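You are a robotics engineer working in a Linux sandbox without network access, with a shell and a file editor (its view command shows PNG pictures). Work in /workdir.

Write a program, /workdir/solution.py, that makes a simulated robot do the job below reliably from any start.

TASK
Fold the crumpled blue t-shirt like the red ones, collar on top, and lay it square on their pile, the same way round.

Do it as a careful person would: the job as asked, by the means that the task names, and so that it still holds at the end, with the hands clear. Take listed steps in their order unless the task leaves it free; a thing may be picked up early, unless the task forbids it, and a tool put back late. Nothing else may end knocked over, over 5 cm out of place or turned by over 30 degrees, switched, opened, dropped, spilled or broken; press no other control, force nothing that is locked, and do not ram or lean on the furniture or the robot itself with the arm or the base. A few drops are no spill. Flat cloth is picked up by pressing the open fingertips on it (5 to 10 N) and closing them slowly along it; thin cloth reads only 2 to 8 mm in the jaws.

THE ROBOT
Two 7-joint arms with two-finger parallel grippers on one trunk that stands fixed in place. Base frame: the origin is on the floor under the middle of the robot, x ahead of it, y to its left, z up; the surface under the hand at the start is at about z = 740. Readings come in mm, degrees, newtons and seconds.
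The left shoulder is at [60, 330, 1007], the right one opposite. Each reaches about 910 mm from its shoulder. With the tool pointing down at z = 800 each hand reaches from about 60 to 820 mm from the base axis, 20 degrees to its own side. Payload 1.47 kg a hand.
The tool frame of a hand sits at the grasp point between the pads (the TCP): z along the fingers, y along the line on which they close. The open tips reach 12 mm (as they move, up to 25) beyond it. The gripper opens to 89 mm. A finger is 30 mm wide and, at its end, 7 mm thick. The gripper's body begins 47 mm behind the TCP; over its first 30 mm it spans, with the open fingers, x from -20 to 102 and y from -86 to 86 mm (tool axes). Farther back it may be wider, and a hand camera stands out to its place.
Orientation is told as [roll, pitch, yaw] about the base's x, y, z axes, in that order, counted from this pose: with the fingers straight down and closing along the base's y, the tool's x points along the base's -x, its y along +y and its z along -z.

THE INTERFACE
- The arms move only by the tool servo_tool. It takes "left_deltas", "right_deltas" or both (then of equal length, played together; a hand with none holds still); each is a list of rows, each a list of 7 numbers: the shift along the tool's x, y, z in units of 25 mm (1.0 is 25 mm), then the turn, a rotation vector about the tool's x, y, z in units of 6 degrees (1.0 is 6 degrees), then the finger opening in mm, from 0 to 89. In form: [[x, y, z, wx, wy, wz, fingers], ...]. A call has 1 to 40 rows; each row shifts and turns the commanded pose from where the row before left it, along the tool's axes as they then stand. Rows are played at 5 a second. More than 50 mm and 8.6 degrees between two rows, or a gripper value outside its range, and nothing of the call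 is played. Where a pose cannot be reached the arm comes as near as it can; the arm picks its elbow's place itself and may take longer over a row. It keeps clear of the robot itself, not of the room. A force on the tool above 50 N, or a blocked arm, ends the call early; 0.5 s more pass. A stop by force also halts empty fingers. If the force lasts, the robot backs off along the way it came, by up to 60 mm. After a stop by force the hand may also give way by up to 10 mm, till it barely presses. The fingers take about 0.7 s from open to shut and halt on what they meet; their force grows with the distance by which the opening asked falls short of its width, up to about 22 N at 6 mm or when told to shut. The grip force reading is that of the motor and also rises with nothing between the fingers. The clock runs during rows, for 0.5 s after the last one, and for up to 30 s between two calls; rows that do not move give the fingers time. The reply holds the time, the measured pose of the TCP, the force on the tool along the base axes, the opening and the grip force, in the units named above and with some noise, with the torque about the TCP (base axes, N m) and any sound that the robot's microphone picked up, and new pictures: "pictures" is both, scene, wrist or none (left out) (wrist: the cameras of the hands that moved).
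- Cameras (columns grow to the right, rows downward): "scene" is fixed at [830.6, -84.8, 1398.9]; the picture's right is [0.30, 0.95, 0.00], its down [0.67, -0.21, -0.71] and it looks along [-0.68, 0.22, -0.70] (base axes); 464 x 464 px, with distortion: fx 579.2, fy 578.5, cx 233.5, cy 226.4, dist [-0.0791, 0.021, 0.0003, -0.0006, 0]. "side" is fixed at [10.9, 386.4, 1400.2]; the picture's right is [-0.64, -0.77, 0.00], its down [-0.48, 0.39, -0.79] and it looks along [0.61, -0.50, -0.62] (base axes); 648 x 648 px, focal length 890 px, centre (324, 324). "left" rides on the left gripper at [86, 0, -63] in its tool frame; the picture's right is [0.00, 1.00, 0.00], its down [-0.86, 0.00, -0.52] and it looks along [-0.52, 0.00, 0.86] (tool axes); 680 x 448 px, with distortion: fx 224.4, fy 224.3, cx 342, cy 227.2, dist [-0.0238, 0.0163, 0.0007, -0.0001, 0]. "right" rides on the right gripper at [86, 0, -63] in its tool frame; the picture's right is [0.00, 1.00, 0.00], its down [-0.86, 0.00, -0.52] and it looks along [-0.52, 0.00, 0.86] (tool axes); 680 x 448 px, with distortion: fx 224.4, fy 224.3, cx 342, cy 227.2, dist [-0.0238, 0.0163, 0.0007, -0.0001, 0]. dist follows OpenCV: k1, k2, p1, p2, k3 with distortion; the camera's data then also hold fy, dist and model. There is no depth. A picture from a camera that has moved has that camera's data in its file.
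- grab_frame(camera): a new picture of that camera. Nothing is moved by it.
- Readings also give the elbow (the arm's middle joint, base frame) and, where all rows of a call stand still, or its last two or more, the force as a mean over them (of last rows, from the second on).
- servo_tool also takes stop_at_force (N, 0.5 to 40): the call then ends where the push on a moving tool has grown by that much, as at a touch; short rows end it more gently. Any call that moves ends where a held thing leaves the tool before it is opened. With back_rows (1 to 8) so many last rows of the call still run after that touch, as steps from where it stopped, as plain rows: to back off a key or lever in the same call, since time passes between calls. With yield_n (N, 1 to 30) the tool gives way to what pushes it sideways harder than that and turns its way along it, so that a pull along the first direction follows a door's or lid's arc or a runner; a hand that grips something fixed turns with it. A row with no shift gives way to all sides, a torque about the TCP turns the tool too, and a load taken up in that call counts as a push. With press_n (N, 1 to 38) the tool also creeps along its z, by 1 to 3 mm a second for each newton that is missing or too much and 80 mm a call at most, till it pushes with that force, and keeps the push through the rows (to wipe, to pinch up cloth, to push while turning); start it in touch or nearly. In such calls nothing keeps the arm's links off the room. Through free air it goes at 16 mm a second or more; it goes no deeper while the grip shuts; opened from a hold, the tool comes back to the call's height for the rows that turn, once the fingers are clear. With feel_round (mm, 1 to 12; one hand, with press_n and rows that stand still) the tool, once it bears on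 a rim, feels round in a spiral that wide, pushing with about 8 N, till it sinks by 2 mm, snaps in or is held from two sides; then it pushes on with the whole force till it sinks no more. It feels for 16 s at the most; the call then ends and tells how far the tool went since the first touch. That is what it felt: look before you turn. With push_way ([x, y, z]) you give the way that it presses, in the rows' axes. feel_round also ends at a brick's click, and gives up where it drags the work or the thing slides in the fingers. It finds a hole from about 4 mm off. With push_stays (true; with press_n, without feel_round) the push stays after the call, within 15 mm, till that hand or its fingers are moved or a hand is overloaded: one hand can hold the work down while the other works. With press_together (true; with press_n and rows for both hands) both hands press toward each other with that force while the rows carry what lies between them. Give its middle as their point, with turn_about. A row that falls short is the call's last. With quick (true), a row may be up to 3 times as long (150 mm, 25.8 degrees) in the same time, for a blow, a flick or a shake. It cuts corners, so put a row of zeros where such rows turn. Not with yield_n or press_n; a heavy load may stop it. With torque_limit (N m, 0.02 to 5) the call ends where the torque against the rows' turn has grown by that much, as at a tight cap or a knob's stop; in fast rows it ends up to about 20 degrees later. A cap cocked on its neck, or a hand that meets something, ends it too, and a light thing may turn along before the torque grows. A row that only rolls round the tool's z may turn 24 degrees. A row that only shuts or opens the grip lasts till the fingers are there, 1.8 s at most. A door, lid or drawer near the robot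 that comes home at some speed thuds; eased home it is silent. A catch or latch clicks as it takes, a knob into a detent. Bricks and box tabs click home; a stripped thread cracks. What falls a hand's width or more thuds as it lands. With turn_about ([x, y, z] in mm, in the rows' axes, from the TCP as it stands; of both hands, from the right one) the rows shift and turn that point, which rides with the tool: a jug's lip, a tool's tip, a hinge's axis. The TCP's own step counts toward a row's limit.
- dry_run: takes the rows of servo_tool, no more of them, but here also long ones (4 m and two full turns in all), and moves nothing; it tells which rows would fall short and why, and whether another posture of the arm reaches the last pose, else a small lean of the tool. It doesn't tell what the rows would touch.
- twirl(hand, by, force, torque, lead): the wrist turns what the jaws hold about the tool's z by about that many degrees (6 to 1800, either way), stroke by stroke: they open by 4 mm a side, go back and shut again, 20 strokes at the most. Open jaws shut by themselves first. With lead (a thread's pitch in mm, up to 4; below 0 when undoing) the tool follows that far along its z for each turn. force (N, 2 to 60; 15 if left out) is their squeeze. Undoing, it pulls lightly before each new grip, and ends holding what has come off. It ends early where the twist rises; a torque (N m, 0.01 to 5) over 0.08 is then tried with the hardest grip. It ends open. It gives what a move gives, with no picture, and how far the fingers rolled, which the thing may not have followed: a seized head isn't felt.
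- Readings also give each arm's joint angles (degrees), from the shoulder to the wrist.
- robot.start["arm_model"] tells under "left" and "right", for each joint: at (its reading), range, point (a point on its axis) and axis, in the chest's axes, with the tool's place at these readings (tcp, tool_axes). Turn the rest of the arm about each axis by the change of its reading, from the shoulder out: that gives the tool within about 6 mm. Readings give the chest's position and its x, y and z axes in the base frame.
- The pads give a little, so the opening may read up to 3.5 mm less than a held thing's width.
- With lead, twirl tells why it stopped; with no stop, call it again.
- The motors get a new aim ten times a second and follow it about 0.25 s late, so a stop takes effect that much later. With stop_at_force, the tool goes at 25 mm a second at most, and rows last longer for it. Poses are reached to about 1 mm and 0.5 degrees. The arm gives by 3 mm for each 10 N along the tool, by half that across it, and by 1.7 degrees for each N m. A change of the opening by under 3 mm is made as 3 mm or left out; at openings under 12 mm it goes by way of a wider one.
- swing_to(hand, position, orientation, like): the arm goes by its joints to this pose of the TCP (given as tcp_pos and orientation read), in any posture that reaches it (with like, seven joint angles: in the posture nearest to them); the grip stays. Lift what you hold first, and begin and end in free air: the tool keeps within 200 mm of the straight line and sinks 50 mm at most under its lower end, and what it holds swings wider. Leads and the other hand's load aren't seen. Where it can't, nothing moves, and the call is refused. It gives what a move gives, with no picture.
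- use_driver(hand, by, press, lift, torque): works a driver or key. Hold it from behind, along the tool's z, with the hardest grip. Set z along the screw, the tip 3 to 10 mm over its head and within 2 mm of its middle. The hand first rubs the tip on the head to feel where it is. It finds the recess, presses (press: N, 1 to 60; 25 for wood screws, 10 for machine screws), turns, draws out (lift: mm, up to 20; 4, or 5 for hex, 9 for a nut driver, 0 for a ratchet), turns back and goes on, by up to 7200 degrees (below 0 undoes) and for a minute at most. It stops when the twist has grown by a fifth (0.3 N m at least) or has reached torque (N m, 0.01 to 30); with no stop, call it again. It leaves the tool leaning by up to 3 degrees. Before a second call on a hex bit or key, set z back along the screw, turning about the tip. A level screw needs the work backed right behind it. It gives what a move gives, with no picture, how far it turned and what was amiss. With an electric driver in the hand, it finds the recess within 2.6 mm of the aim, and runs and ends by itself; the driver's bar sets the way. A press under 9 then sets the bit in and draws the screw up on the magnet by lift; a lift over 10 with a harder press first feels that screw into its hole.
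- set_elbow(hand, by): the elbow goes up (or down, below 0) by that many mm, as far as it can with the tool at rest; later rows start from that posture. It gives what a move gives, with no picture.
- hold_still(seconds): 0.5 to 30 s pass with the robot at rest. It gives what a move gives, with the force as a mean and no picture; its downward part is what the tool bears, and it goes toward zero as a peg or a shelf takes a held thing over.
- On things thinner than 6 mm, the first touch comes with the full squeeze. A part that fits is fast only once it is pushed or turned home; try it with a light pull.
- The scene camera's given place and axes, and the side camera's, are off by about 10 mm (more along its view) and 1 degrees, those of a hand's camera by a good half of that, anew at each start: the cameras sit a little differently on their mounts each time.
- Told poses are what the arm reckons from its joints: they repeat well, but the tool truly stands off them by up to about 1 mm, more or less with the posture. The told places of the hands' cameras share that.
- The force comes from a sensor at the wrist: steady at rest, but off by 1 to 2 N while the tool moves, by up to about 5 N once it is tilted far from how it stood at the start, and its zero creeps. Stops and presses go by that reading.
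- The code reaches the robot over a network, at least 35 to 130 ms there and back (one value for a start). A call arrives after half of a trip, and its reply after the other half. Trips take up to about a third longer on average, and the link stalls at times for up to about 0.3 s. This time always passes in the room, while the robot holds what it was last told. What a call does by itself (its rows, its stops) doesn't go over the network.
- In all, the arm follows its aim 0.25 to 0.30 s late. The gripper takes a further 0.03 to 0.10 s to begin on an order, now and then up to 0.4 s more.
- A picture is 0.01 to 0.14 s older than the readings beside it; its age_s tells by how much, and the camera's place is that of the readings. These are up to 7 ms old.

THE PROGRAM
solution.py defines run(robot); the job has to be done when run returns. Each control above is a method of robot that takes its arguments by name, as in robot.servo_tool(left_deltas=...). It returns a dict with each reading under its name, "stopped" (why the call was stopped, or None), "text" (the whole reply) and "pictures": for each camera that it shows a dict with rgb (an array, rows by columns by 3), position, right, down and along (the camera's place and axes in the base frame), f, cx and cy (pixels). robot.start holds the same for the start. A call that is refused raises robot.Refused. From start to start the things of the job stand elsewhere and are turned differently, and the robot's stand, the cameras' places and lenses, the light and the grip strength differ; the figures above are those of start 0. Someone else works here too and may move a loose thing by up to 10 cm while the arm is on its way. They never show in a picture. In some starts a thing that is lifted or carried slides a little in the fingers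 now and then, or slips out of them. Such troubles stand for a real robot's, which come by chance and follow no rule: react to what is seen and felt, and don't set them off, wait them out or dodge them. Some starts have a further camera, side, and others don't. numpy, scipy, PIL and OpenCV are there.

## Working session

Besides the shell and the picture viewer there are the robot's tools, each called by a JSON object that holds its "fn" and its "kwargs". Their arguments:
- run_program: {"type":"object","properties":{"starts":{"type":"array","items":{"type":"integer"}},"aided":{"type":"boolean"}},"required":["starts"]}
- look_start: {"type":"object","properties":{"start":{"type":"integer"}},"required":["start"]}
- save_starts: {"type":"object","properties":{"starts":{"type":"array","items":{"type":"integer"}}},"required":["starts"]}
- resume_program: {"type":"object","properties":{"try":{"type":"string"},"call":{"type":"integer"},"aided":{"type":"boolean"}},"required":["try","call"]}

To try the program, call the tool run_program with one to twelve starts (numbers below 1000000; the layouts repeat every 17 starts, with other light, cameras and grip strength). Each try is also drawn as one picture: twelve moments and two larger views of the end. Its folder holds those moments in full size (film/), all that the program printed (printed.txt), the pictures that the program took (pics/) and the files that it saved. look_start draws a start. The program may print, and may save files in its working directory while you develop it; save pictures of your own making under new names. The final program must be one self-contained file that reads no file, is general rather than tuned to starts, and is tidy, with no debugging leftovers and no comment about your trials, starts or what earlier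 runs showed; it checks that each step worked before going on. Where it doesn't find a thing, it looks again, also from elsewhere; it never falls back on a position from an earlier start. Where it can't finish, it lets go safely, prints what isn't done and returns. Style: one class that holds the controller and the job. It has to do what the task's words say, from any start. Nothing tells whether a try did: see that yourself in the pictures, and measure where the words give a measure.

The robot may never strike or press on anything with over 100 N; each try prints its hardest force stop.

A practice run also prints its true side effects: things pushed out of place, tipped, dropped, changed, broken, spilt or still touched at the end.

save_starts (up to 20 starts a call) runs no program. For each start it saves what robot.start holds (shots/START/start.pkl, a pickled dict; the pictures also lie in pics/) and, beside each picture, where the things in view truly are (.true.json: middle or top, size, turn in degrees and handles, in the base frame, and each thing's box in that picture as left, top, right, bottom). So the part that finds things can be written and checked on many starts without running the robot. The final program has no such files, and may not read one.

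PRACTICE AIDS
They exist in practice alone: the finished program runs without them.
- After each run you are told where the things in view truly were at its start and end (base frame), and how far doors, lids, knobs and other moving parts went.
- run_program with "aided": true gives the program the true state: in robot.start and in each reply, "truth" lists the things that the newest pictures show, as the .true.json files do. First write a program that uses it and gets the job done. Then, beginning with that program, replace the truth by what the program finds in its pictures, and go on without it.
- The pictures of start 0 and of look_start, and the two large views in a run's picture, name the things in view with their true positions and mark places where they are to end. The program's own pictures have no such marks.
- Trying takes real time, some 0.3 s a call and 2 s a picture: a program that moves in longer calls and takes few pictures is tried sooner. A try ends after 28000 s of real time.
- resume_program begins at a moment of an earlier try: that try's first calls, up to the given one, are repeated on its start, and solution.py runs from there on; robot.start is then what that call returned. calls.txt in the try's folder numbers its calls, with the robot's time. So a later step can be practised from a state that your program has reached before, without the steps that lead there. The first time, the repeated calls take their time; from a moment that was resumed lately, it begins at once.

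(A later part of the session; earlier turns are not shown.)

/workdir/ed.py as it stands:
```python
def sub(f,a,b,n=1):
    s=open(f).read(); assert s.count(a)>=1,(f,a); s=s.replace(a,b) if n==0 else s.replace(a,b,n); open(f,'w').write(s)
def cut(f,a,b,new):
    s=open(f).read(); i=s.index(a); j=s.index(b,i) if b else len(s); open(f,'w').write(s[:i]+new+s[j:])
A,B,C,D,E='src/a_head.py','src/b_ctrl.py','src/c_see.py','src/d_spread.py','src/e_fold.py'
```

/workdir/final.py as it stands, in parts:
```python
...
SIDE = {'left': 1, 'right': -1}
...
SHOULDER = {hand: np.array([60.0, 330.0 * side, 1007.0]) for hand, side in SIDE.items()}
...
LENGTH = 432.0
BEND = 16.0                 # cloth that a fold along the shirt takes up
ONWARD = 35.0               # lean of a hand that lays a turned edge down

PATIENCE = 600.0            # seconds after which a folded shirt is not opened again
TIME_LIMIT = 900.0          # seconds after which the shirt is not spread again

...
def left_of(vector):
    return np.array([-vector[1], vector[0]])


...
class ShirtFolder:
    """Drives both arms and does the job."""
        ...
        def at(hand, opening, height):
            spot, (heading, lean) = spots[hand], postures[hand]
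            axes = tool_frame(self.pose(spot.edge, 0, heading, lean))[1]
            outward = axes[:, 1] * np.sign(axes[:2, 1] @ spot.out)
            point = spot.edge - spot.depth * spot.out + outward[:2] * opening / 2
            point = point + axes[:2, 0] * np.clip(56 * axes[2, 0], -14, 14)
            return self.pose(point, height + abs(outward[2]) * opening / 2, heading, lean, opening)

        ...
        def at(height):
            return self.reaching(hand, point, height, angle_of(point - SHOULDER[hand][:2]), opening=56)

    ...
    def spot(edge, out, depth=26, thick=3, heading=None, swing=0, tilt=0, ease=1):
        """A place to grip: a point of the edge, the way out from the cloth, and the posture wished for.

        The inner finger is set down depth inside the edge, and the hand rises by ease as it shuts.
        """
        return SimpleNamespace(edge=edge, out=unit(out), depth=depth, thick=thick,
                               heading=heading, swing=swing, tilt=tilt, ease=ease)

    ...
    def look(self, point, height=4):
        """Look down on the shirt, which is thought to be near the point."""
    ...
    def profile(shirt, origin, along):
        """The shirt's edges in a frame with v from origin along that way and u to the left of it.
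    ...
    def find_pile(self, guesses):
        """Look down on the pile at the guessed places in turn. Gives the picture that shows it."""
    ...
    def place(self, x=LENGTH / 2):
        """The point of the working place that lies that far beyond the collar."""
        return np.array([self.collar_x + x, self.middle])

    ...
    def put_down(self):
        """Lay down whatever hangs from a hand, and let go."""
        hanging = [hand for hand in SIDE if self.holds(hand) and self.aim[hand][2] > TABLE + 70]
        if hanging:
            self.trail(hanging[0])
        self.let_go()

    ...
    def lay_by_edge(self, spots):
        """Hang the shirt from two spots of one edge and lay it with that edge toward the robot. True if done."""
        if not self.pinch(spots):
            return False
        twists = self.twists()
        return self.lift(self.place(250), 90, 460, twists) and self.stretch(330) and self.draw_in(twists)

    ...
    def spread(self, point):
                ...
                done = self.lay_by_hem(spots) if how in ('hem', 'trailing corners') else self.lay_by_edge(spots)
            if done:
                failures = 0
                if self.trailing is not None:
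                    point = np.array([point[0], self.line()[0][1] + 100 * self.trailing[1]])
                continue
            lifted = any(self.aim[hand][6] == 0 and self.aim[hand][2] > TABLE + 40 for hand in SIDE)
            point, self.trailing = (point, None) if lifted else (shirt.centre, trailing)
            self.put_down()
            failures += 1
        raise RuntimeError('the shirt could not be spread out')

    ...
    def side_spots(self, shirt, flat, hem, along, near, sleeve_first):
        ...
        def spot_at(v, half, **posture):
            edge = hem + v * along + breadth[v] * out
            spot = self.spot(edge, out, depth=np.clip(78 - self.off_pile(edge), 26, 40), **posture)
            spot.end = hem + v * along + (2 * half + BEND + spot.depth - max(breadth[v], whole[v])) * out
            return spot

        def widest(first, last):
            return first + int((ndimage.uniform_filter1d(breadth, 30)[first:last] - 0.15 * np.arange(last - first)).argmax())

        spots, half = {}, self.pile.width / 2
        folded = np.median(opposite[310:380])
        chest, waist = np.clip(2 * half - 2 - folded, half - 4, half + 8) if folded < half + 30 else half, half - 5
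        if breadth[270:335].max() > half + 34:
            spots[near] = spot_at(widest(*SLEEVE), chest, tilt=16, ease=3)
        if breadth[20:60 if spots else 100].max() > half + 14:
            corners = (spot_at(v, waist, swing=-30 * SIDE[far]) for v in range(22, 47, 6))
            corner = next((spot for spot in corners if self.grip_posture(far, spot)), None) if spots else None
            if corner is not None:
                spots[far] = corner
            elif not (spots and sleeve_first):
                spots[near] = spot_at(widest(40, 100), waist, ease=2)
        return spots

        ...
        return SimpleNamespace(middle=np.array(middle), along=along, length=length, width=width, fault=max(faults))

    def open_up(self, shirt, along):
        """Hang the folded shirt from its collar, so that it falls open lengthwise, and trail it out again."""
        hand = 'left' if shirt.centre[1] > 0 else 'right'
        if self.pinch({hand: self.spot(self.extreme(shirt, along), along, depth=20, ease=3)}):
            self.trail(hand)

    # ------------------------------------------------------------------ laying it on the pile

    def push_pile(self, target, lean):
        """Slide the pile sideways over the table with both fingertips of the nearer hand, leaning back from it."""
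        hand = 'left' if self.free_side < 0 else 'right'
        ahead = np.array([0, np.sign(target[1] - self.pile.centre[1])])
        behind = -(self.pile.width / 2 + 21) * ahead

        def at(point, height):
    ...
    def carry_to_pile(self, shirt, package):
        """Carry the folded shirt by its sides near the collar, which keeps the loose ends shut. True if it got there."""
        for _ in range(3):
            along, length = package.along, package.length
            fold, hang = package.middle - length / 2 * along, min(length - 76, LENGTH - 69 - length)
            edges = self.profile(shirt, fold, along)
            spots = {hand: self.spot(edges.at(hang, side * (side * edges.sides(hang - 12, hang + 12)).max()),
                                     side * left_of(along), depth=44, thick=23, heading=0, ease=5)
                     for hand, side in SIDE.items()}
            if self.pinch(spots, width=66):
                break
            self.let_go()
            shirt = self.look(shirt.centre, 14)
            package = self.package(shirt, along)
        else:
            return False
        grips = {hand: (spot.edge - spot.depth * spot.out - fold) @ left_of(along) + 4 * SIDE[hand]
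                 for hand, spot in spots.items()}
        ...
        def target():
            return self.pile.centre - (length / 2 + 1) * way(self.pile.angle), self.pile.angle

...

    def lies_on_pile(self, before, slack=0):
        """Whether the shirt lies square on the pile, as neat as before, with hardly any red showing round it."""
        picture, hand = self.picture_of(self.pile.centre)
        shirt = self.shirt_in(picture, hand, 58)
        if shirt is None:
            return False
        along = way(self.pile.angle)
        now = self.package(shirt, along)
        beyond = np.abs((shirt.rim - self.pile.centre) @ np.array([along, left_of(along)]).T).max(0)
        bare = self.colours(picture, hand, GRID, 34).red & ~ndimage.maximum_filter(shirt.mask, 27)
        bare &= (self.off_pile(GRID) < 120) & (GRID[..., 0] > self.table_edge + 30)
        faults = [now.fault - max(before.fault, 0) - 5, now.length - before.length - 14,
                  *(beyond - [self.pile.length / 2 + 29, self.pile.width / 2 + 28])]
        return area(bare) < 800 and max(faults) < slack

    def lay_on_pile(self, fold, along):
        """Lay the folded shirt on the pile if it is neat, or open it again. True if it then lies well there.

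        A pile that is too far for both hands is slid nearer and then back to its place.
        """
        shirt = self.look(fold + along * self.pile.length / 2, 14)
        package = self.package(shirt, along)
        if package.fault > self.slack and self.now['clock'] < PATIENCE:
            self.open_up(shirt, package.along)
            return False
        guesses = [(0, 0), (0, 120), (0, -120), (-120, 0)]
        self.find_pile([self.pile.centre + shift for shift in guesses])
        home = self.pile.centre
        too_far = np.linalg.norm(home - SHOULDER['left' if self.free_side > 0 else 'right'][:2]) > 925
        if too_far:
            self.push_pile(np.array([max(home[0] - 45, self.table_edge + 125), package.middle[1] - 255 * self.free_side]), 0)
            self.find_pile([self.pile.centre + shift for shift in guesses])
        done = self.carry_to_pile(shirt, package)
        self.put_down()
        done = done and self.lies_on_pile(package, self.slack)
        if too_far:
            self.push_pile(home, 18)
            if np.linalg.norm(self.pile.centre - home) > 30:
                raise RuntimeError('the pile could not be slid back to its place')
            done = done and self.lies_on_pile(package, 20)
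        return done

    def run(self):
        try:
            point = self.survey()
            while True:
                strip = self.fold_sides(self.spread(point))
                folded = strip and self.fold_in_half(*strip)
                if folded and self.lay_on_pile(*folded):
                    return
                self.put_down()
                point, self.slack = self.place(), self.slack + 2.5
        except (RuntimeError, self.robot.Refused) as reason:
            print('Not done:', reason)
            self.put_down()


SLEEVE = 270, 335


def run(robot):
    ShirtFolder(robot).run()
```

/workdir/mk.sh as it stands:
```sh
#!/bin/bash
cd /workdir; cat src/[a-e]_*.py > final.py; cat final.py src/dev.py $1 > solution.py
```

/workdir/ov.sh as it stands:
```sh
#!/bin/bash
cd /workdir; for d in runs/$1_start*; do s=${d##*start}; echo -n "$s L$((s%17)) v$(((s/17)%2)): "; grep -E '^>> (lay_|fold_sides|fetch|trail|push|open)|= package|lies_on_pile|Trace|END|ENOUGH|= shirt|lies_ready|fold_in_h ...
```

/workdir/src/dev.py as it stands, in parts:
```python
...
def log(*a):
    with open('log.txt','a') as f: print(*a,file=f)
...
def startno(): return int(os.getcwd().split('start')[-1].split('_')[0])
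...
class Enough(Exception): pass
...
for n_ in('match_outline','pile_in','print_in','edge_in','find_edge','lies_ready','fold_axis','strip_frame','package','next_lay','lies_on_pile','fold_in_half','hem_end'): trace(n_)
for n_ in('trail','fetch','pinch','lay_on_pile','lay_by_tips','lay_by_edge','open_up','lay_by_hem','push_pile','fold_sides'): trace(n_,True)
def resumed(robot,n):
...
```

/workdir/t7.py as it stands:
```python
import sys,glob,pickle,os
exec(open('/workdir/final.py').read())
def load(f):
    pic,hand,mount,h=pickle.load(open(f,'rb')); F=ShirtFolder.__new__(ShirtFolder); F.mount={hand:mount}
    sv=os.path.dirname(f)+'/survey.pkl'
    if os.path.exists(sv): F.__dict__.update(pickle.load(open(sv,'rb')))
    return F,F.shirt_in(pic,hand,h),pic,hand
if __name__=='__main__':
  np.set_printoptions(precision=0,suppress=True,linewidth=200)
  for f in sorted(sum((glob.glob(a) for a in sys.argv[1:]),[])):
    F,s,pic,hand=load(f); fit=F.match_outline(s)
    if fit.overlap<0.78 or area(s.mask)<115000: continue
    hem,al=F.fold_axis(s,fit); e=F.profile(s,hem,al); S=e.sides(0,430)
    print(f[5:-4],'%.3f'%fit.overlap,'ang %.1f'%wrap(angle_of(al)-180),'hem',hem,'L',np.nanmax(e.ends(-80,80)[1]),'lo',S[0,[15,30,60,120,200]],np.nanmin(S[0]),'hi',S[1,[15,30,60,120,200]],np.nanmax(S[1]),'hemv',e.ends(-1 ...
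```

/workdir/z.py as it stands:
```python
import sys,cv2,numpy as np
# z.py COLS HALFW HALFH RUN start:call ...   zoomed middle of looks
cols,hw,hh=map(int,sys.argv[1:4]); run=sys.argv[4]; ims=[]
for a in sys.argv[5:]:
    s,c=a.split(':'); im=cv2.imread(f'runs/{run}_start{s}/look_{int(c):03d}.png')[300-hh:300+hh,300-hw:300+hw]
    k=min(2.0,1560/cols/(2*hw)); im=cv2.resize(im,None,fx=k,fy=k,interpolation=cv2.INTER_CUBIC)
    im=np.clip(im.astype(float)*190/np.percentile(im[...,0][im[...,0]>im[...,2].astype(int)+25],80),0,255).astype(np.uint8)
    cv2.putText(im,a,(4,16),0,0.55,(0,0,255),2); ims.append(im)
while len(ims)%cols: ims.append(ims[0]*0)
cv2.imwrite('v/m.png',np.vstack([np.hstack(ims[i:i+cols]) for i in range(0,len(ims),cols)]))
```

```bash
cd /workdir && python3 - <<'E'
from ed import *
sub(A,"BEND = 16.0 ","BEND = 19.0 ")
sub(A,"PATIENCE = 600.0 ","PATIENCE = 850.0 ")
sub(A,"TIME_LIMIT = 900.0 ","TIME_LIMIT = 1100.0")
sub(E,"widest(*SLEEVE)","widest(298, 315)")
sub(E,"SLEEVE = 270, 335\n\n\n","")
sub(E,"np.clip(2 * half - 2 - folded, half - 4, half + 8)","np.clip(2 * half - folded, half - 3, half + 8)")
sub(E,"spot_at(widest(40, 100), waist, ease=2)","spot_at(widest(40, 100), waist - 10, ease=2)")
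sub(E,"self.pile.centre - (length / 2 + 1) * way","self.pile.centre + (1 - length / 2) * way")
cut(E,"    def open_up(self","    # ------------------------------------------------------------------ laying it",'''    def package_spots(self, shirt, package, v, **posture):
        """Spots on both sides of the folded shirt, that far from its fold."""
        edges = self.profile(shirt, package.middle - package.length / 2 * package.along, package.along)
        return {hand: self.spot(edges.at(v, side * (side * edges.sides(v - 12, v + 12)).max()),
                                side * left_of(package.along), heading=0, ease=5, **posture) for hand, side in SIDE.items()}

    # ------------------------------------------------------------------ laying it''')
sub(E,"laying it    # ------------------------------------------------------------------ laying it","laying it")
sub(E,'''            edges = self.profile(shirt, fold, along)
            spots = {hand: self.spot(edges.at(hang, side * (side * edges.sides(hang - 12, hang + 12)).max()),
                                     side * left_of(along), depth=44, thick=23, heading=0, ease=5)
                     for hand, side in SIDE.items()}
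''','''            spots = self.package_spots(shirt, package, hang, depth=44, thick=23)
''')
cut(E,"    def lay_on_pile(self","    def run(self)",'''    def lay_on_pile(self, fold, along):
        """Lay the folded shirt on the pile. True if it then lies well there.

        A shirt that isn't neat is hung from its shoulders instead, so that it falls open
        again. A pile that is too far for both hands is slid nearer and then back to its place.
        """
        shirt = self.look(fold + along * self.pile.length / 2, 14)
        package = self.package(shirt, along)
        neat, last_attempt = package.fault < self.slack, self.now['clock'] > PATIENCE
        if not (neat or last_attempt):
            self.lay_by_edge(self.package_spots(shirt, package, package.length - 34, depth=28, thick=8))
            return False
        guesses = [(0, 0), (0, 120), (0, -120), (-120, 0)]
        self.find_pile([self.pile.centre + shift for shift in guesses])
        home = self.pile.centre
        too_far = np.linalg.norm(home - SHOULDER['left' if self.free_side > 0 else 'right'][:2]) > 925
        if too_far:
            self.push_pile(np.array([max(home[0] - 45, self.table_edge + 125), package.middle[1] - 255 * self.free_side]), 0)
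            self.find_pile([self.pile.centre + shift for shift in guesses])
        carried = self.carry_to_pile(shirt, package)
        self.put_down()
        done = neat and carried and self.lies_on_pile(package, self.slack)
        if too_far:
            self.push_pile(home, 18)
            if np.linalg.norm(self.pile.centre - home) > 30:
                raise RuntimeError('the pile could not be slid back to its place')
            done = done and self.lies_on_pile(package, 20)
        if carried and last_attempt and not done:
            raise RuntimeError('the shirt lies on the pile, but not as neatly as the others')
        return done

''')
sub(E,"    def run(self):\n","    def run(self):\n        \"\"\"Spread, fold and stack the shirt, and begin again wherever a check fails.\"\"\"\n")
sub(E,"lies_on_pile(self, before, slack=0)","lies_on_pile(self, before, slack)")
sub(D,'''            self.put_down()
            failures += 1
''','''            self.put_down()
            failures = 0 if lifted else failures + 1
''')
sub('src/dev.py',"'open_up',","")
E
cat > v1.py <<'E'
LIMIT=460
_pk=ShirtFolder.package; _lp=ShirtFolder.lies_on_pile; _fs=ShirtFolder.fold_sides
def pk(F,*a):
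    r=_pk(F,*a)
    if (startno()//17)%2==0 and F.slack==0: r.fault=99
    return r
def lp(F,*a): return _lp(F,*a) and F.slack>0
def fs(F,*a):
    if F.slack>0 and F.__dict__.get('once'): log('READY2',F.now['clock']); raise Enough()
    r=_fs(F,*a); F.once=r is not None; return r
if startno()>0: ShirtFolder.package=pk; ShirtFolder.lies_on_pile=lp; ShirtFolder.fold_sides=fs
def after(F):
    log('END',F.robot.moved['clock'])
E
./mk.sh v1.py; grep -n "laying it" final.py; tail -25 final.py; sed -n 60,110p mock.py
```

```text
1093:    # ------------------------------------------------------------------ laying it on the pile
            if np.linalg.norm(self.pile.centre - home) > 30:
                raise RuntimeError('the pile could not be slid back to its place')
            done = done and self.lies_on_pile(package, 20)
        if carried and last_attempt and not done:
            raise RuntimeError('the shirt lies on the pile, but not as neatly as the others')
        return done

    def run(self):
        """Spread, fold and stack the shirt, and begin again wherever a check fails."""
        try:
            point = self.survey()
            while True:
                strip = self.fold_sides(self.spread(point))
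                folded = strip and self.fold_in_half(*strip)
                if folded and self.lay_on_pile(*folded):
                    return
                self.put_down()
                point, self.slack = self.place(), self.slack + 2.5
        except (RuntimeError, self.robot.Refused) as reason:
            print('Not done:', reason)
            self.put_down()


def run(robot):
    ShirtFolder(robot).run()
            if stop_at_force and len(hs)>1 and np.linalg.norm(s.p['left']-s.p['right'])>275: stopped='force'; break
        s.t+=.6; return s.reply(hs if pictures else (),stopped)
def hook(name,fn):
    g=getattr(ShirtFolder,name)
    def f(F,*a,**k):
        M.stage=name; r=g(F,*a,**k); fn(F); M.stage='after '+name; return r
    setattr(ShirtFolder,name,f)
def place(F,P): return np.array([F.collar_x+432,F.middle])+np.array(P,float)*[-1,1]
def h1(F):
    c=F.line()[0]; M.shape=np.array([c[0],c[1]-215])+np.array([(-130,-30),(175,25),(150,260),(-150,230)])
def h2(F): M.shape=place(F,OUTLINE)
_to=ShirtFolder.turn_in
def to(F,spots,near,height):
    M.stage='turn_in'; _to(F,spots,near,height); M.stage='after turn_in'
    H=M.__dict__.setdefault('H',{h:[157,1] for h in SIDE})
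    for sp in spots.values():
        if (F.collar_x+432-sp.edge[0])<200: H[near][0]=88
        else: H[near][1]=0
    def half(h,sg): return [(v,sg*u) for v,u in [(0,H[h][0]),(230,H[h][0])]+([(252,157),(252,195),(330,228),(392,145)] if H[h][1] else [(252,90),(412,92)])+[(432,49)]]
    M.shape=place(F,half('left',1)+[(424,0)]+half('right',-1)[::-1])
ShirtFolder.turn_in=to
_pp=ShirtFolder.push_pile
def pp(F,target,lean):
    M.stage='push'; _pp(F,target,lean); M.stage='after push'
    if lean: M.shape=M.shape+target-M.pile; M.lemon=M.lemon+target-M.pile
    M.pile=np.array(target)
ShirtFolder.push_pile=pp
def h4(F): M.shape=place(F,[(180,-90),(180,90),(-20,90),(-40,49),(-32,0),(-40,-49),(-20,-90)]); M.lemon=place(F,[125,0]); M.z=10; d=[F.collar_x+432-640,0]; M.shape-=d; M.lemon-=d
def h5(F): d=M.pile-(M.shape.min(0)+M.shape.max(0))/2; M.shape=M.shape+d; M.lemon=M.lemon+d; M.z=52
for n,f in(('lay_by_tips',h1),('lay_by_edge',h2),('lay_by_hem',h2),('fold_sides',lambda F:0),('fold_in_half',h4),('carry_to_pile',h5)): hook(n,f)
ShirtFolder.calibrate=lambda *a:True
def shape(F,kind):
    flat=OUTLINE.copy(); M.lemon=None; M.z=0
    if kind=='strip': flat[:,1]=np.clip(flat[:,1],-92,92)
    if kind=='foldL': flat[:,1]=np.clip(flat[:,1],-999,105)
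    if kind=='foldR': flat[:,1]=np.clip(flat[:,1],-105,999)
    if kind in('strip','foldL','foldR'): M.shape=place(F,flat); return
    if kind=='up': M.shape=place(F,flat); M.lemon=place(F,[259,0]); return
    if kind=='back': M.shape=place(F,[432,0]-flat*[1,-1]); return
    sg=1 if 'P' in kind else -1; near=-85 if 'half' in kind else -200
    if 'half' in kind: flat[:,1]=np.clip(flat[:,1],-92,999)
    T=lambda P:np.c_[F.collar_x+40-near+P[:,1],F.middle+sg*(185-P[:,0])]
    M.shape=T(flat)
    if 'up' in kind: M.lemon=T(np.array([[259.,0]]))[0]
if os.environ.get('K'):
  for kind in os.environ['K'].split():
    for k in map(int,sys.argv[1:]):
        M=Mock(k); F=ShirtFolder(Spy(M)); F.robot.film=False; F.survey(); shape(F,kind); sh=F.look(F.place()); M.stage=kind
        how,spots=F.next_lay(sh,[])
        if how is None: print(kind,k,None); continue
        ok=F.lay_by_hem(spots) if how=='hem' else F.lay_by_edge(spots)
```

```bash
cd /workdir && sed -i 's/package.length - 34, depth=28, thick=8/package.length - 34, depth=22, thick=8/' src/e_fold.py && cat > v2.py <<'E'
_pk=ShirtFolder.package
def pk(F,*a):
    r=_pk(F,*a)
    if F.slack==0: r.fault=99
    return r
ShirtFolder.package=pk
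E
./mk.sh v2.py; sed -n 110,130p mock.py; R=1 V=35 python3 mock.py 0 3 9 11 2>&1 | cut -c1-300 | tail -30
```

```text
        ok=F.lay_by_hem(spots) if how=='hem' else F.lay_by_edge(spots)
        print(kind,k,how,ok,'%.2f'%F.match_outline(sh).overlap,[I(s.edge) for s in(spots['left'],spots['right'])],[n.split(':')[1] for n in sorted(M.notes)],min(M.cl.values()))
  sys.exit()
for k in map(int,sys.argv[1:]):
    M=Mock(k); open('log.txt','w'); run(M); print(open('log.txt').read().partition('Traceback')[2],end=''); print(k,round(M.t),sorted(M.notes),{k:v for k,v in M.cl.items() if v<70})
lay_by_tips 996.0 20 body cam l 593,-91,1006 lean -5,4 r 453,-183,1004 lean -0,0
lay_by_tips 996.2 22 body cam l 597,-69,1036 lean -6,4 r 466,-171,1034 lean -0,0
lay_by_tips 996.4 27 body cam l 600,-46,1066 lean -7,4 r 479,-159,1064 lean -0,0
lay_by_tips 996.6 34 body cam l 604,-24,1096 lean -8,5 r 492,-147,1094 lean -0,0
lay_by_tips 1020.0 32 body cam l 589,-107,979 lean -2,7 r 443,-188,979 lean -7,6
lay_by_tips 1020.2 26 body cam l 591,-99,993 lean -4,5 r 448,-186,992 lean -4,3
lay_by_tips 1020.4 20 body cam l 593,-91,1006 lean -5,4 r 453,-183,1004 lean -0,0
lay_by_tips 1020.6 22 body cam l 597,-69,1036 lean -6,4 r 466,-171,1034 lean -0,0
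lay_by_tips 1020.8 27 body cam l 600,-46,1066 lean -7,4 r 479,-159,1064 lean -0,0
lay_by_tips 1021.0 34 body cam l 604,-24,1096 lean -8,5 r 492,-147,1094 lean -0,0
lay_by_tips 1044.4 32 body cam l 589,-107,979 lean -2,7 r 443,-188,979 lean -7,6
lay_by_tips 1044.6 26 body cam l 591,-99,993 lean -4,5 r 448,-186,992 lean -4,3
lay_by_tips 1044.8 20 body cam l 593,-91,1006 lean -5,4 r 453,-183,1004 lean -0,0
lay_by_tips 1045.0 22 body cam l 597,-69,1036 lean -6,4 r 466,-171,1034 lean -0,0
lay_by_tips 1045.2 27 body cam l 600,-46,1066 lean -7,4 r 479,-159,1064 lean -0,0
lay_by_tips 1045.4 34 body cam l 604,-24,1096 lean -8,5 r 492,-147,1094 lean -0,0
lay_by_tips 1068.8 32 body cam l 589,-107,979 lean -2,7 r 443,-188,979 lean -7,6
lay_by_tips 1069.0 26 body cam l 591,-99,993 lean -4,5 r 448,-186,992 lean -4,3
lay_by_tips 1069.2 20 body cam l 593,-91,1006 lean -5,4 r 453,-183,1004 lean -0,0
lay_by_tips 1069.4 22 body cam l 597,-69,1036 lean -6,4 r 466,-171,1034 lean -0,0
lay_by_tips 1069.6 27 body cam l 600,-46,1066 lean -7,4 r 479,-159,1064 lean -0,0
lay_by_tips 1069.8 34 body cam l 604,-24,1096 lean -8,5 r 492,-147,1094 lean -0,0
lay_by_tips 1093.2 32 body cam l 589,-107,979 lean -2,7 r 443,-188,979 lean -7,6
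lay_by_tips 1093.4 26 body cam l 591,-99,993 lean -4,5 r 448,-186,992 lean -4,3
lay_by_tips 1093.6 20 body cam l 593,-91,1006 lean -5,4 r 453,-183,1004 lean -0,0
lay_by_tips 1093.8 22 body cam l 597,-69,1036 lean -6,4 r 466,-171,1034 lean -0,0
lay_by_tips 1094.0 27 body cam l 600,-46,1066 lean -7,4 r 479,-159,1064 lean -0,0
lay_by_tips 1094.2 34 body cam l 604,-24,1096 lean -8,5 r 492,-147,1094 lean -0,0
Not done: the shirt could not be spread out
11 1106 ['fold_in_half:left twist140', 'fold_in_half:right twist-150', 'lay_by_edge:left lean>50', 'lay_by_edge:right lean>50', 'lay_by_tips:left lean>50', 'lay_by_tips:right lean>50', 'turn_in:left lean>50', 'turn_in:right lean>50'] {'lay_by_tips': 20, 'lay_by_edge': 47, 'turn_in': 42}
```

```bash
cd /workdir && sed -i 's/^def h2(F): M.shape=place(F,OUTLINE)/def h2(F): M.shape=place(F,OUTLINE); M.lemon=None; M.z=0; M.__dict__.pop("H",0)/' mock.py; R=1 V=35 timeout 500 python3 mock.py 0 3 9 11 2>&1 | cut -c1-300 | tail -30; ./mk.sh v1.py; mkdir -p old/src023 && cp src/*.py v1.py old/src023/
```

```text
0 227 ['fold_in_half:right twist-150', 'turn_in:right lean>50'] {'lay_by_tips': 59, 'lay_by_hem': 51, 'lay_by_edge': 44, 'carry_to_pile': 59}
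lay_by_tips 17.6 4 cam fore l 406,-184,1258 lean -14,21 r 655,-239,1258 lean -22,-3
lay_by_tips 17.8 14 cam fore l 407,-161,1240 lean -11,16 r 656,-214,1240 lean -20,-4
lay_by_tips 18.0 25 cam fore l 409,-138,1222 lean -8,12 r 656,-189,1223 lean -18,-4
lay_by_tips 18.4 33 hand fore l 411,-92,1185 lean -1,2 r 658,-139,1187 lean -15,-5
3 257 ['after lay_by_edge:left twist140', 'fold_in_half:left twist140', 'fold_in_half:left twist150', 'lay_by_edge:left lean>50', 'lay_by_edge:left twist140'] {'lay_by_tips': 4, 'lay_by_edge': 67, 'turn_in': 59, 'after turn_in': 52, 'carry_to_pile': 59}
lay_by_hem 32.4 32 fore off l 683,178,825 lean 2,-2 r 430,128,825 lean -2,-2
lay_by_hem 32.6 26 fore off l 681,178,855 lean 2,-2 r 433,129,855 lean -2,-2
lay_by_hem 32.8 29 fore off l 674,184,868 lean 2,-2 r 432,127,868 lean -2,-2
lay_by_hem 33.0 32 fore off l 668,191,881 lean 2,-2 r 431,126,881 lean -2,-2
lay_by_hem 33.2 35 fore off l 662,197,894 lean 2,-2 r 430,124,894 lean -2,-2
9 238 ['after lay_by_edge:right twist-150', 'fold_in_half:right twist-150', 'fold_in_half:right twist-160', 'lay_by_edge:right lean>50', 'lay_by_edge:right twist-150'] {'lay_by_tips': 53, 'lay_by_hem': 26, 'turn_in': 61, 'after turn_in': 56, 'carry_to_pile': 59}
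11 227 ['fold_in_half:left twist140', 'fold_in_half:right twist-150', 'lay_by_edge:left lean>50', 'lay_by_edge:right lean>50', 'turn_in:left lean>50', 'turn_in:right lean>50'] {'lay_by_tips': 42, 'lay_by_edge': 47, 'turn_in': 42, 'carry_to_pile': 59}
```

{"fn": "run_program", "kwargs": {"starts": [782,785,787,790,791,793,795,796,801,802,806,810], "aided": true}}

```text
start 782: the program ran to its end; ended at 376 s after 147 calls; force stops 0; side effects: none; picture: runs/023_start782/film.png
truly, at the start (base frame, mm): blue t-shirt middle [519.0, 114.0, 766.0], its own corners (two of the hem, then the upper outer ends) [[538.0, 110.0, 741.0], [496.0, 162.0, 741.0], [469.0, 195.0, 745.0], [595.0, 51.0, 741.0]], the middle of its top edge [503.0, 228.0, 741.0], 24% lying open; folded red t-shirt middle [425.0, -295.0, 771.0], turned -89.0 degrees; folded red t-shirt middle [435.0, -291.0, 750.0], turned -91.0 degrees
truly, at the end (base frame, mm): blue t-shirt middle [513.0, 91.0, 744.0], its own corners (two of the hem, then the upper outer ends) [[738.0, 242.0, 746.0], [740.0, -63.0, 744.0], [410.0, -64.0, 741.0], [433.0, 220.0, 748.0]], the middle of its top edge [317.0, 86.0, 742.0], 91% lying open; folded red t-shirt middle [425.0, -295.0, 771.0], turned -89.0 degrees; folded red t-shirt middle [435.0, -291.0, 750.0], turned -91.0 degrees

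start 785: the program ran to its end; ended at 390 s after 151 calls; force stops 0; side effects: none; picture: runs/023_start785/film.png
truly, at the start (base frame, mm): blue t-shirt middle [608.0, -337.0, 766.0], its own corners (two of the hem, then the upper outer ends) [[626.0, -342.0, 741.0], [589.0, -287.0, 741.0], [566.0, -252.0, 745.0], [678.0, -407.0, 741.0]], the middle of its top edge [602.0, -222.0, 741.0], 24% lying open; folded red t-shirt middle [525.0, -745.0, 771.0], turned -89.0 degrees; folded red t-shirt middle [535.0, -741.0, 750.0], turned -91.0 degrees
truly, at the end (base frame, mm): blue t-shirt middle [571.0, -240.0, 745.0], its own corners (two of the hem, then the upper outer ends) [[794.0, -80.0, 752.0], [796.0, -379.0, 750.0], [474.0, -397.0, 746.0], [480.0, -56.0, 741.0]], the middle of its top edge [377.0, -248.0, 742.0], 92% lying open

start 787: the program ran to its end; ended at 466 s after 179 calls; force stops 0; side effects: child tee is still touched; picture: runs/023_start787/film.png
truly, at the start (base frame, mm): blue t-shirt middle [405.0, 158.0, 766.0], its own corners (two of the hem, then the upper outer ends) [[419.0, 145.0, 741.0], [411.0, 211.0, 741.0], [405.0, 252.0, 745.0], [436.0, 64.0, 741.0]], the middle of its top edge [450.0, 263.0, 741.0], 24% lying open; folded red t-shirt middle [425.0, -245.0, 771.0], turned -89.0 degrees; folded red t-shirt middle [435.0, -240.0, 750.0], turned -91.0 degrees
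truly, at the end (base frame, mm): blue t-shirt middle [490.0, 134.0, 744.0], its own corners (two of the hem, then the upper outer ends) [[710.0, 291.0, 742.0], [710.0, -19.0, 745.0], [365.0, -96.0, 748.0], [355.0, 321.0, 746.0]], the middle of its top edge [309.0, 133.0, 756.0], 90% lying open; folded red t-shirt middle [435.0, -240.0, 750.0], turned -91.0 degrees; folded red t-shirt middle [425.0, -245.0, 771.0], turned -89.0 degrees

start 790: the program ran to its end; ended at 451 s after 180 calls; force stops 0; side effects: none; picture: runs/023_start790/film.png
truly, at the start (base frame, mm): blue t-shirt middle [571.0, 84.0, 766.0], its own corners (two of the hem, then the upper outer ends) [[587.0, 73.0, 741.0], [568.0, 137.0, 741.0], [555.0, 177.0, 745.0], [617.0, -4.0, 741.0]], the middle of its top edge [599.0, 195.0, 741.0], 24% lying open; folded red t-shirt middle [475.0, -244.0, 771.0], turned -89.0 degrees; folded red t-shirt middle [485.0, -240.0, 750.0], turned -91.0 degrees
truly, at the end (base frame, mm): blue t-shirt middle [499.0, 136.0, 744.0], its own corners (two of the hem, then the upper outer ends) [[721.0, 291.0, 752.0], [716.0, -10.0, 746.0], [354.0, -34.0, 741.0], [369.0, 309.0, 742.0]], the middle of its top edge [305.0, 139.0, 742.0], 93% lying open; folded red t-shirt middle [475.0, -244.0, 771.0], turned -89.0 degrees; folded red t-shirt middle [485.0, -240.0, 750.0], turned -91.0 degrees

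start 791: the program ran to its end; ended at 398 s after 147 calls; force stops 0; side effects: none; picture: runs/023_start791/film.png
truly, at the start (base frame, mm): blue t-shirt middle [572.0, 182.0, 766.0], its own corners (two of the hem, then the upper outer ends) [[589.0, 174.0, 741.0], [563.0, 235.0, 741.0], [545.0, 273.0, 745.0], [628.0, 101.0, 741.0]], the middle of its top edge [586.0, 296.0, 741.0], 24% lying open; folded red t-shirt middle [525.0, -144.0, 771.0], turned -89.0 degrees; folded red t-shirt middle [535.0, -140.0, 750.0], turned -91.0 degrees
truly, at the end (base frame, mm): blue t-shirt middle [553.0, 223.0, 744.0], its own corners (two of the hem, then the upper outer ends) [[773.0, 381.0, 742.0], [774.0, 79.0, 742.0], [426.0, 9.0, 749.0], [421.0, 401.0, 744.0]], the middle of its top edge [364.0, 222.0, 742.0], 93% lying open; folded red t-shirt middle [525.0, -144.0, 771.0], turned -89.0 degrees; folded red t-shirt middle [535.0, -140.0, 750.0], turned -91.0 degrees

start 793: the program ran to its end; ended at 461 s after 172 calls; force stops 0; side effects: child tee is still touched; picture: runs/023_start793/film.png
truly, at the start (base frame, mm): blue t-shirt middle [597.0, -15.0, 766.0], its own corners (two of the hem, then the upper outer ends) [[612.0, -26.0, 741.0], [595.0, 38.0, 741.0], [583.0, 79.0, 745.0], [641.0, -104.0, 741.0]], the middle of its top edge [627.0, 96.0, 741.0], 24% lying open; folded red t-shirt middle [575.0, -394.0, 771.0], turned -89.0 degrees; folded red t-shirt middle [585.0, -390.0, 750.0], turned -91.0 degrees
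truly, at the end (base frame, mm): blue t-shirt middle [660.0, -19.0, 1010.0], its own corners (two of the hem, then the upper outer ends) [[649.0, 155.0, 1212.0], [641.0, 137.0, 913.0], [663.0, -53.0, 746.0], [646.0, -171.0, 1211.0]], the middle of its top edge [690.0, -167.0, 961.0], 13% lying open

start 795: the program ran to its end; ended at 400 s after 151 calls; force stops 0; side effects: none; picture: runs/023_start795/film.png
truly, at the start (base frame, mm): blue t-shirt middle [513.0, 89.0, 766.0], its own corners (two of the hem, then the upper outer ends) [[530.0, 83.0, 741.0], [495.0, 140.0, 741.0], [473.0, 175.0, 745.0], [580.0, 17.0, 741.0]], the middle of its top edge [510.0, 204.0, 741.0], 24% lying open; folded red t-shirt middle [425.0, -245.0, 771.0], turned -89.0 degrees; folded red t-shirt middle [435.0, -240.0, 750.0], turned -91.0 degrees
truly, at the end (base frame, mm): blue t-shirt middle [518.0, 137.0, 744.0], its own corners (two of the hem, then the upper outer ends) [[745.0, 288.0, 743.0], [739.0, -13.0, 754.0], [424.0, -98.0, 749.0], [415.0, 369.0, 749.0]], the middle of its top edge [324.0, 134.0, 742.0], 95% lying open; folded red t-shirt middle [425.0, -245.0, 771.0], turned -89.0 degrees; folded red t-shirt middle [435.0, -240.0, 750.0], turned -91.0 degrees

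start 796: the program ran to its end; ended at 454 s after 182 calls; force stops 0; side effects: none; picture: runs/023_start796/film.png
truly, at the start (base frame, mm): blue t-shirt middle [604.0, -123.0, 766.0], its own corners (two of the hem, then the upper outer ends) [[623.0, -127.0, 741.0], [581.0, -74.0, 741.0], [555.0, -42.0, 745.0], [680.0, -186.0, 741.0]], the middle of its top edge [588.0, -9.0, 741.0], 24% lying open; folded red t-shirt middle [525.0, -444.0, 771.0], turned -89.0 degrees; folded red t-shirt middle [535.0, -440.0, 750.0], turned -91.0 degrees
truly, at the end (base frame, mm): blue t-shirt middle [571.0, 4.0, 744.0], its own corners (two of the hem, then the upper outer ends) [[792.0, 163.0, 744.0], [799.0, -132.0, 753.0], [495.0, -231.0, 749.0], [447.0, 207.0, 741.0]], the middle of its top edge [378.0, -11.0, 742.0], 94% lying open

start 801: the program ran to its end; ended at 462 s after 187 calls; force stops 0; side effects: child tee is still touched; picture: runs/023_start801/film.png
truly, at the start (base frame, mm): blue t-shirt middle [490.0, -12.0, 766.0], its own corners (two of the hem, then the upper outer ends) [[507.0, -19.0, 741.0], [478.0, 41.0, 741.0], [460.0, 79.0, 745.0], [549.0, -91.0, 741.0]], the middle of its top edge [500.0, 103.0, 741.0], 24% lying open; folded red t-shirt middle [375.0, -345.0, 771.0], turned -89.0 degrees; folded red t-shirt middle [385.0, -340.0, 750.0], turned -91.0 degrees
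truly, at the end (base frame, mm): blue t-shirt middle [338.0, 12.0, 1017.0], its own corners (two of the hem, then the upper outer ends) [[372.0, 146.0, 1233.0], [369.0, -83.0, 1204.0], [302.0, -125.0, 906.0], [364.0, 170.0, 882.0]], the middle of its top edge [335.0, -23.0, 823.0], 18% lying open

start 802: the program ran to its end; ended at 460 s after 181 calls; force stops 1, the hardest at 50 N; side effects: child tee is still touched; picture: runs/023_start802/film.png
truly, at the start (base frame, mm): blue t-shirt middle [608.0, -337.0, 766.0], its own corners (two of the hem, then the upper outer ends) [[626.0, -342.0, 741.0], [590.0, -286.0, 741.0], [566.0, -252.0, 745.0], [678.0, -407.0, 741.0]], the middle of its top edge [602.0, -222.0, 741.0], 24% lying open; folded red t-shirt middle [525.0, -744.0, 771.0], turned -89.0 degrees; folded red t-shirt middle [535.0, -740.0, 750.0], turned -91.0 degrees
truly, at the end (base frame, mm): blue t-shirt middle [427.0, -235.0, 995.0], its own corners (two of the hem, then the upper outer ends) [[450.0, -122.0, 1215.0], [450.0, -349.0, 1209.0], [453.0, -350.0, 864.0], [447.0, -92.0, 873.0]], the middle of its top edge [447.0, -235.0, 810.0], 17% lying open

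start 806: the program ran to its end; ended at 337 s after 125 calls; force stops 0; side effects: none; picture: runs/023_start806/film.png
truly, at the start (base frame, mm): blue t-shirt middle [545.0, 34.0, 766.0], its own corners (two of the hem, then the upper outer ends) [[562.0, 25.0, 741.0], [538.0, 87.0, 741.0], [523.0, 126.0, 745.0], [597.0, -50.0, 741.0]], the middle of its top edge [565.0, 147.0, 741.0], 24% lying open; folded red t-shirt middle [475.0, -394.0, 771.0], turned -89.0 degrees; folded red t-shirt middle [485.0, -390.0, 750.0], turned -91.0 degrees
truly, at the end (base frame, mm): blue t-shirt middle [524.0, 0.0, 743.0], its own corners (two of the hem, then the upper outer ends) [[750.0, 161.0, 745.0], [754.0, -151.0, 750.0], [415.0, -178.0, 741.0], [415.0, 237.0, 746.0]], the middle of its top edge [329.0, -6.0, 742.0], 97% lying open

start 810: the program ran to its end; ended at 377 s after 147 calls; force stops 0; side effects: none; picture: runs/023_start810/film.png
truly, at the start (base frame, mm): blue t-shirt middle [597.0, -15.0, 766.0], its own corners (two of the hem, then the upper outer ends) [[612.0, -26.0, 741.0], [595.0, 38.0, 741.0], [583.0, 79.0, 745.0], [641.0, -104.0, 741.0]], the middle of its top edge [627.0, 95.0, 741.0], 24% lying open
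truly, at the end (base frame, mm): blue t-shirt middle [635.0, 10.0, 744.0], its own corners (two of the hem, then the upper outer ends) [[868.0, 163.0, 751.0], [856.0, -138.0, 751.0], [535.0, -221.0, 741.0], [539.0, 245.0, 756.0]], the middle of its top edge [441.0, 16.0, 742.0], 96% lying open
```

```bash
cd /workdir; ./ov.sh 023; python3 t16.py 023 | grep -v '\[\]' | cut -c1-150
```

```text
782 L0 v0: 6 ends L 15 trailing corners L 26 shoulders L 40 hem READY FOLD_SIDES 55 !S65 71 HALF LAY_ON_PILE 87 [230x199 f-9.27] L 101 tips L 110 flank L 121 hem L 134 shoulders L 147 shoulders READY ENOUGH 
785 L3 v0: 4 ends L 16 trailing corners L 29 shoulders L 41 hem READY FOLD_SIDES 51 62 75 HALF LAY_ON_PILE 87 [218x188 f-7] L 98 ends L 110 trailing corners L 121 flank L 130 tips L 141 shoulders L 151 hem READY ENOUGH 
787 L5 v0: 4 ends L 15 trailing corners L 27 shoulders L 40 hem READY FOLD_SIDES 51 61 70 HALF LAY_ON_PILE 81 [234x196 f-3] L 90 tips L 101 flank L 111 shoulders L 121 shoulders L 133 tips FETCH TRAIL 142 ends L 153 tips L 162 hem L 174 shoulders L ENOUGH 
790 L8 v0: 6 ends L 17 trailing corners L 29 shoulders L 41 hem L 52 shoulders READY FOLD_SIDES 64 73 83 HALF LAY_ON_PILE 94 [230x203 f1.39] L 109 tips L 123 hem L 135 shoulders L 149 shoulders L 163 hem L 180 hem READY ENOUGH 
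791 L9 v0: 4 ends L 15 trailing corners L 28 shoulders L 38 hem READY FOLD_SIDES 52 60 68 HALF LAY_ON_PILE 79 [240x218 f10] L 89 flank L 99 hem L 112 shoulders L 124 shoulders L 136 hem L 147 hem READY ENOUGH 
793 L11 v0: 4 ends L 14 trailing corners L 26 flank L 36 hem L 48 shoulders L 60 shoulders READY FOLD_SIDES 69 76 85 94 96 fold L 108 flank L 120 tips L 132 flank L 143 tips L 155 flank L 165 flank L ENOUGH 
795 L13 v0: 6 ends L 18 trailing corners L 31 shoulders L 44 hem READY FOLD_SIDES 57 67 76 HALF LAY_ON_PILE 88 [224x186 f-10] L 100 tips L 113 flank L 122 hem L 137 shoulders L 151 shoulders READY ENOUGH 
796 L14 v0: 4 ends L 14 trailing corners L 28 shoulders L 42 hem L 57 shoulders READY FOLD_SIDES 71 86 HALF LAY_ON_PILE 99 [216x188 f-6.73] L 109 tips L 123 flank L 139 hem L 155 shoulders L 169 shoulders L 182 hem READY ENOUGH 
801 L2 v1: 7 ends L 20 trailing corners L 31 shoulders L 44 hem READY FOLD_SIDES 57 !S70 !S71 75 HALF LAY_ON_PILE 91 [225x184 f-11] 110 [218x184 f-11] lies_on_pile True 112 116 None FETCH TRAIL 125 ends L 140 trailing corners L 152 ends L 164 tips L 178 hem L ENOUGH 
802 L3 v1: 6 ends L 19 trailing corners L 32 shoulders L 44 hem READY FOLD_SIDES 53 63 76 HALF LAY_ON_PILE 88 [230x190 f-10] PUSH_PILE 113 [225x195 f-9] lies_on_pile True PUSH_PILE 119 121 None FETCH !F124 TRAIL 130 ends L 140 tips L 149 tips L 162 flank L 172 hem L ENOUGH 
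806 L7 v1: 4 ends L 14 trailing corners L 26 shoulders L 40 hem READY FOLD_SIDES !S52 56 71 HALF LAY_ON_PILE 84 [213x166 f2.11] L 94 tips L 105 hem L 115 shoulders L 125 shoulders READY ENOUGH 
810 L11 v1: 4 ends L 17 trailing corners L 31 shoulders L 43 hem READY FOLD_SIDES 50 57 67 74 HALF LAY_ON_PILE 86 [218x214 f10] L 98 tips L 108 flank L 123 hem L 135 shoulders L 147 shoulders READY ENOUGH 
782 hem [740.  97.] ang 2.6
    55 R [67. 67. 76. 83. 84. 89.] L [160. 162. 161. 163. 219. 165.] collar -2 [('r', 298, 200, 21), ('l', 21, 158, 53)]
    71 R [71. 69. 78. 85. 86. 89.] L [ 74.  78.  87.  93.  97. 102.] collar -5 [('l', 298, -219, 0), ('r', 22, -163, -50)]
785 hem [ 790. -218.] ang 2.0
    51 R [ 78.  79.  85.  92. 178. 145.] L [149. 154. 157. 157. 227. 179.] collar 4 [('r', 39, 156, 33)]
    62 R [78. 79. 85. 88. 82. 80.] L [149. 154. 157. 155. 225. 179.] collar 4 [('r', 308, 184, 15)]
    75 R [76. 79. 85. 88. 80. 78.] L [85. 83. 91. 93. 95. 93.] collar 2 [('l', 313, -237, 5), ('r', 21, -154, -56)]
787 hem [745. 149.] ang 2.5
    51 R [91. 93. 94. 93. 92. 97.] L [156. 156. 157. 161. 197. 185.] collar -3 [('r', 297, 205, 15), ('l', 22, 157, 52)]
    61 R [89. 93. 94. 95. 92. 93.] L [ 76.  79.  97. 130. 191. 133.] collar -7 [('l', 39, -156, -33)]
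    70 R [89. 91. 94. 95. 92. 93.] L [80. 82. 85. 88. 87. 86.] collar -7 [('l', 303, -194, -18)]
790 hem [732. 133.] ang 0.3
    64 R [82. 86. 87. 91. 90. 94.] L [159. 159. 160. 163. 191. 194.] collar -3 [('r', 314, 225, -3), ('l', 21, 166, 47)]
    73 R [84. 86. 89. 91. 90. 92.] L [ 87.  87. 116. 137. 199. 131.] collar -8 [('l', 40, -159, -32)]
    83 R [84. 86. 89. 91. 90. 92.] L [87. 87. 92. 96. 95. 97.] collar -7 [('l', 304, -205, -12)]
791 hem [804. 254.] ang 2.8
    52 R [ 88.  92.  97. 103. 102. 108.] L [155. 157. 157. 155. 229. 177.] collar 5 [('r', 298, 187, 35), ('l', 21, 158, 53)]
    60 R [ 88.  92.  97. 103. 104. 108.] L [ 81.  85. 106. 131. 208. 119.] collar 5 [('l', 39, -158, -35)]
    68 R [ 88.  92.  97. 104. 104. 108.] L [81. 85. 85. 95. 92. 87.] collar 4 [('l', 298, -220, 19)]
793 hem [849.  -1.] ang -0.1
    69 R [ 84.  86.  92. 102. 210. 143.] L [159. 159. 159. 157. 190. 156.] collar -3 [('r', 40, 158, 32)]
    76 R [ 84.  86.  92. 102. 100.  93.] L [159. 159. 159. 157. 191. 156.] collar -4 [('r', 298, 215, -9)]
    85 R [ 84.  86.  94. 102. 102.  94.] L [ 81.  85.  97. 114. 187. 148.] collar -4 [('l', 39, -158, -32)]
    94 R [ 84.  86.  94. 102. 102.  94.] L [ 81.  85.  97. 109. 107. 105.] collar -3 [('l', 298, -189, -24)]
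795 hem [733. 152.] ang 3.7
    57 R [82. 83. 84. 86. 87. 91.] L [154. 154. 157. 160. 212. 179.] collar 0 [('r', 298, 204, 18), ('l', 21, 162, 49)]
    67 R [82. 81. 83. 86. 85. 89.] L [ 78.  78.  91. 128. 204. 127.] collar -1 [('l', 40, -154, -36)]
    76 R [82. 81. 83. 86. 87. 89.] L [78. 78. 78. 94. 96. 97.] collar 0 [('l', 297, -204, -10)]
796 hem [769.   3.] ang 0.3
    71 R [88. 90. 89. 87. 88. 96.] L [151. 151. 154. 150. 169. 169.] collar 1 [('r', 313, 177, 42), ('l', 21, 154, 56)]
    86 R [86. 88. 89. 87. 88. 96.] L [74. 77. 86. 82. 83. 87.] collar 2 [('l', 313, -177, -38), ('r', 22, -150, -60)]
801 hem [729.  39.] ang 1.9
    57 R [91. 83. 88. 85. 88. 86.] L [160. 159. 157. 160. 235. 173.] collar 2 [('r', 298, 215, 4), ('l', 22, 158, 52)]
    75 R [91. 82. 86. 85. 88. 84.] L [88. 87. 87. 88. 87. 89.] collar 0 [('l', 309, -241, 21), ('r', 21, -160, -51)]
802 hem [ 799. -237.] ang -0.1
    53 R [ 82.  84.  88.  96. 180. 143.] L [153. 159. 159. 157. 211. 172.] collar 0 [('r', 39, 160, 33)]
    63 R [80. 84. 88. 90. 86. 82.] L [155. 159. 159. 157. 212. 172.] collar -1 [('r', 302, 183, 22)]
    76 R [80. 84. 88. 90. 86. 82.] L [79. 71. 85. 93. 95. 99.] collar -2 [('l', 298, -212, -16), ('r', 22, -159, -53)]
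806 hem [739.  12.] ang 2.3
    56 R [81. 80. 83. 84. 84. 87.] L [152. 153. 156. 157. 201. 157.] collar 3 [('r', 314, 211, 9), ('l', 21, 156, 54)]
    71 R [78. 78. 81. 84. 84. 85.] L [62. 65. 71. 75. 79. 82.] collar 1 [('l', 297, -202, -17), ('r', 22, -152, -56)]
810 hem [847.  -4.] ang -1.9
    50 R [ 79.  86.  94. 105. 180. 153.] L [161. 161. 161. 160. 195. 174.] collar -3 [('r', 39, 155, 33)]
    57 R [79. 84. 92. 99. 92. 89.] L [161. 161. 161. 162. 197. 174.] collar -4 [('r', 307, 184, 12)]
    67 R [79. 84. 92. 99. 94. 89.] L [ 85.  87.  93. 120. 191. 155.] collar -4 [('l', 39, -163, -26)]
    74 R [79. 84. 92. 99. 94. 89.] L [84. 87. 97. 96. 93. 91.] collar -4 [('l', 297, -190, -16)]
```

```bash
cd /workdir && python3 z.py 8 250 250 023 790:52 791:38 793:60 810:43 806:40 787:40 782:40 795:44 790:83 791:68 793:94 810:74 806:71 787:70 782:71 795:76 790:94 791:79 793:76 810:86 806:84 787:81 782:87 795:88 && cp v/m.png v/m1.png && python3 z.py 7 290 290 023 782:101 782:110 782:121 782:134 782:147 795:100 795:113 785:98 785:110 785:121 785:130 785:141 785:151 806:94 787:90 787:101 787:111 787:121 787:133 787:142 787:153 790:109 790:123 790:135 790:149 790:163 790:180 810:98 793:108 793:120 793:132 793:143 793:155 793:165 791:89 && cp v/m.png v/m2.png; awk '/= shirt 121/{p=1} p' runs/023_start802/log.txt | grep -v -E '  J|print_in|match_out|lies_ready|find_edge' | cut -c1-330 | head -14
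```

```text
  = shirt 121 (centre=509,-737 face_up=True whole=True) area 49096.0
   TRUTH [[580, -674, 783], [568, -782, 794], [472, -765, 788], [517, -731, 786], [614, -752, 783]] 0.28 821.0 [[395, -822, 797], [593, -836, 803], [610, -653, 788], [412, -646, 793]]
  = next_lay [None None]
>> fetch [] 
122 t=286.4 re=2170 n5 l 401,134,1025 o-0,0,180 F-0,0,-0 w88.8| r 604,-795,864 o-0,4,140 F0,-0,-1 w55.9| 
123 t=289.7 re=2206 n11 r 604,-795,808 o0,3,140 F1,-0,0 w55.9| stopped in row 7 (right hand): the force
124 t=292.6 re=2310 n9 r 606,-797,811 o0,3,140 F0,-1,1 w20.4| stopped in row 6 (right hand): the force on the tool passed its limit at 50 N (the readings are from after the stop); the commanded pose is now the measured one
>> trail [right] 
125 t=294.6 re=2348 n3 l 400,134,1025 o-0,0,180 F0,-0,0 w88.8| 
126 t=297.2 re=2388 n9 l 401,134,1025 o0,-0,-180 F-0,-0,0 w88.8| r 599,-792,1185 o1,29,140 F0,-0,-1 w2.9| 
127 t=303.1 re=2452 n26 r 392,-236,788 o0,0,-164 F-0,-0,-1 w2.4| 
128 t=304.6 re=2467 n4 r 392,-236,858 o0,0,-164 F-0,-0,-1 w39.6| 
129 t=306.1 re=2474 n4 l 401,134,1025 o-0,0,-180 F1,0,0 w88.8| r 521,-236,1187 o0,14,180 F1,-1,-2 w88.3| 
  = shirt 130 (centre=536,-254 face_up=False whole=True) area 46632.0
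```

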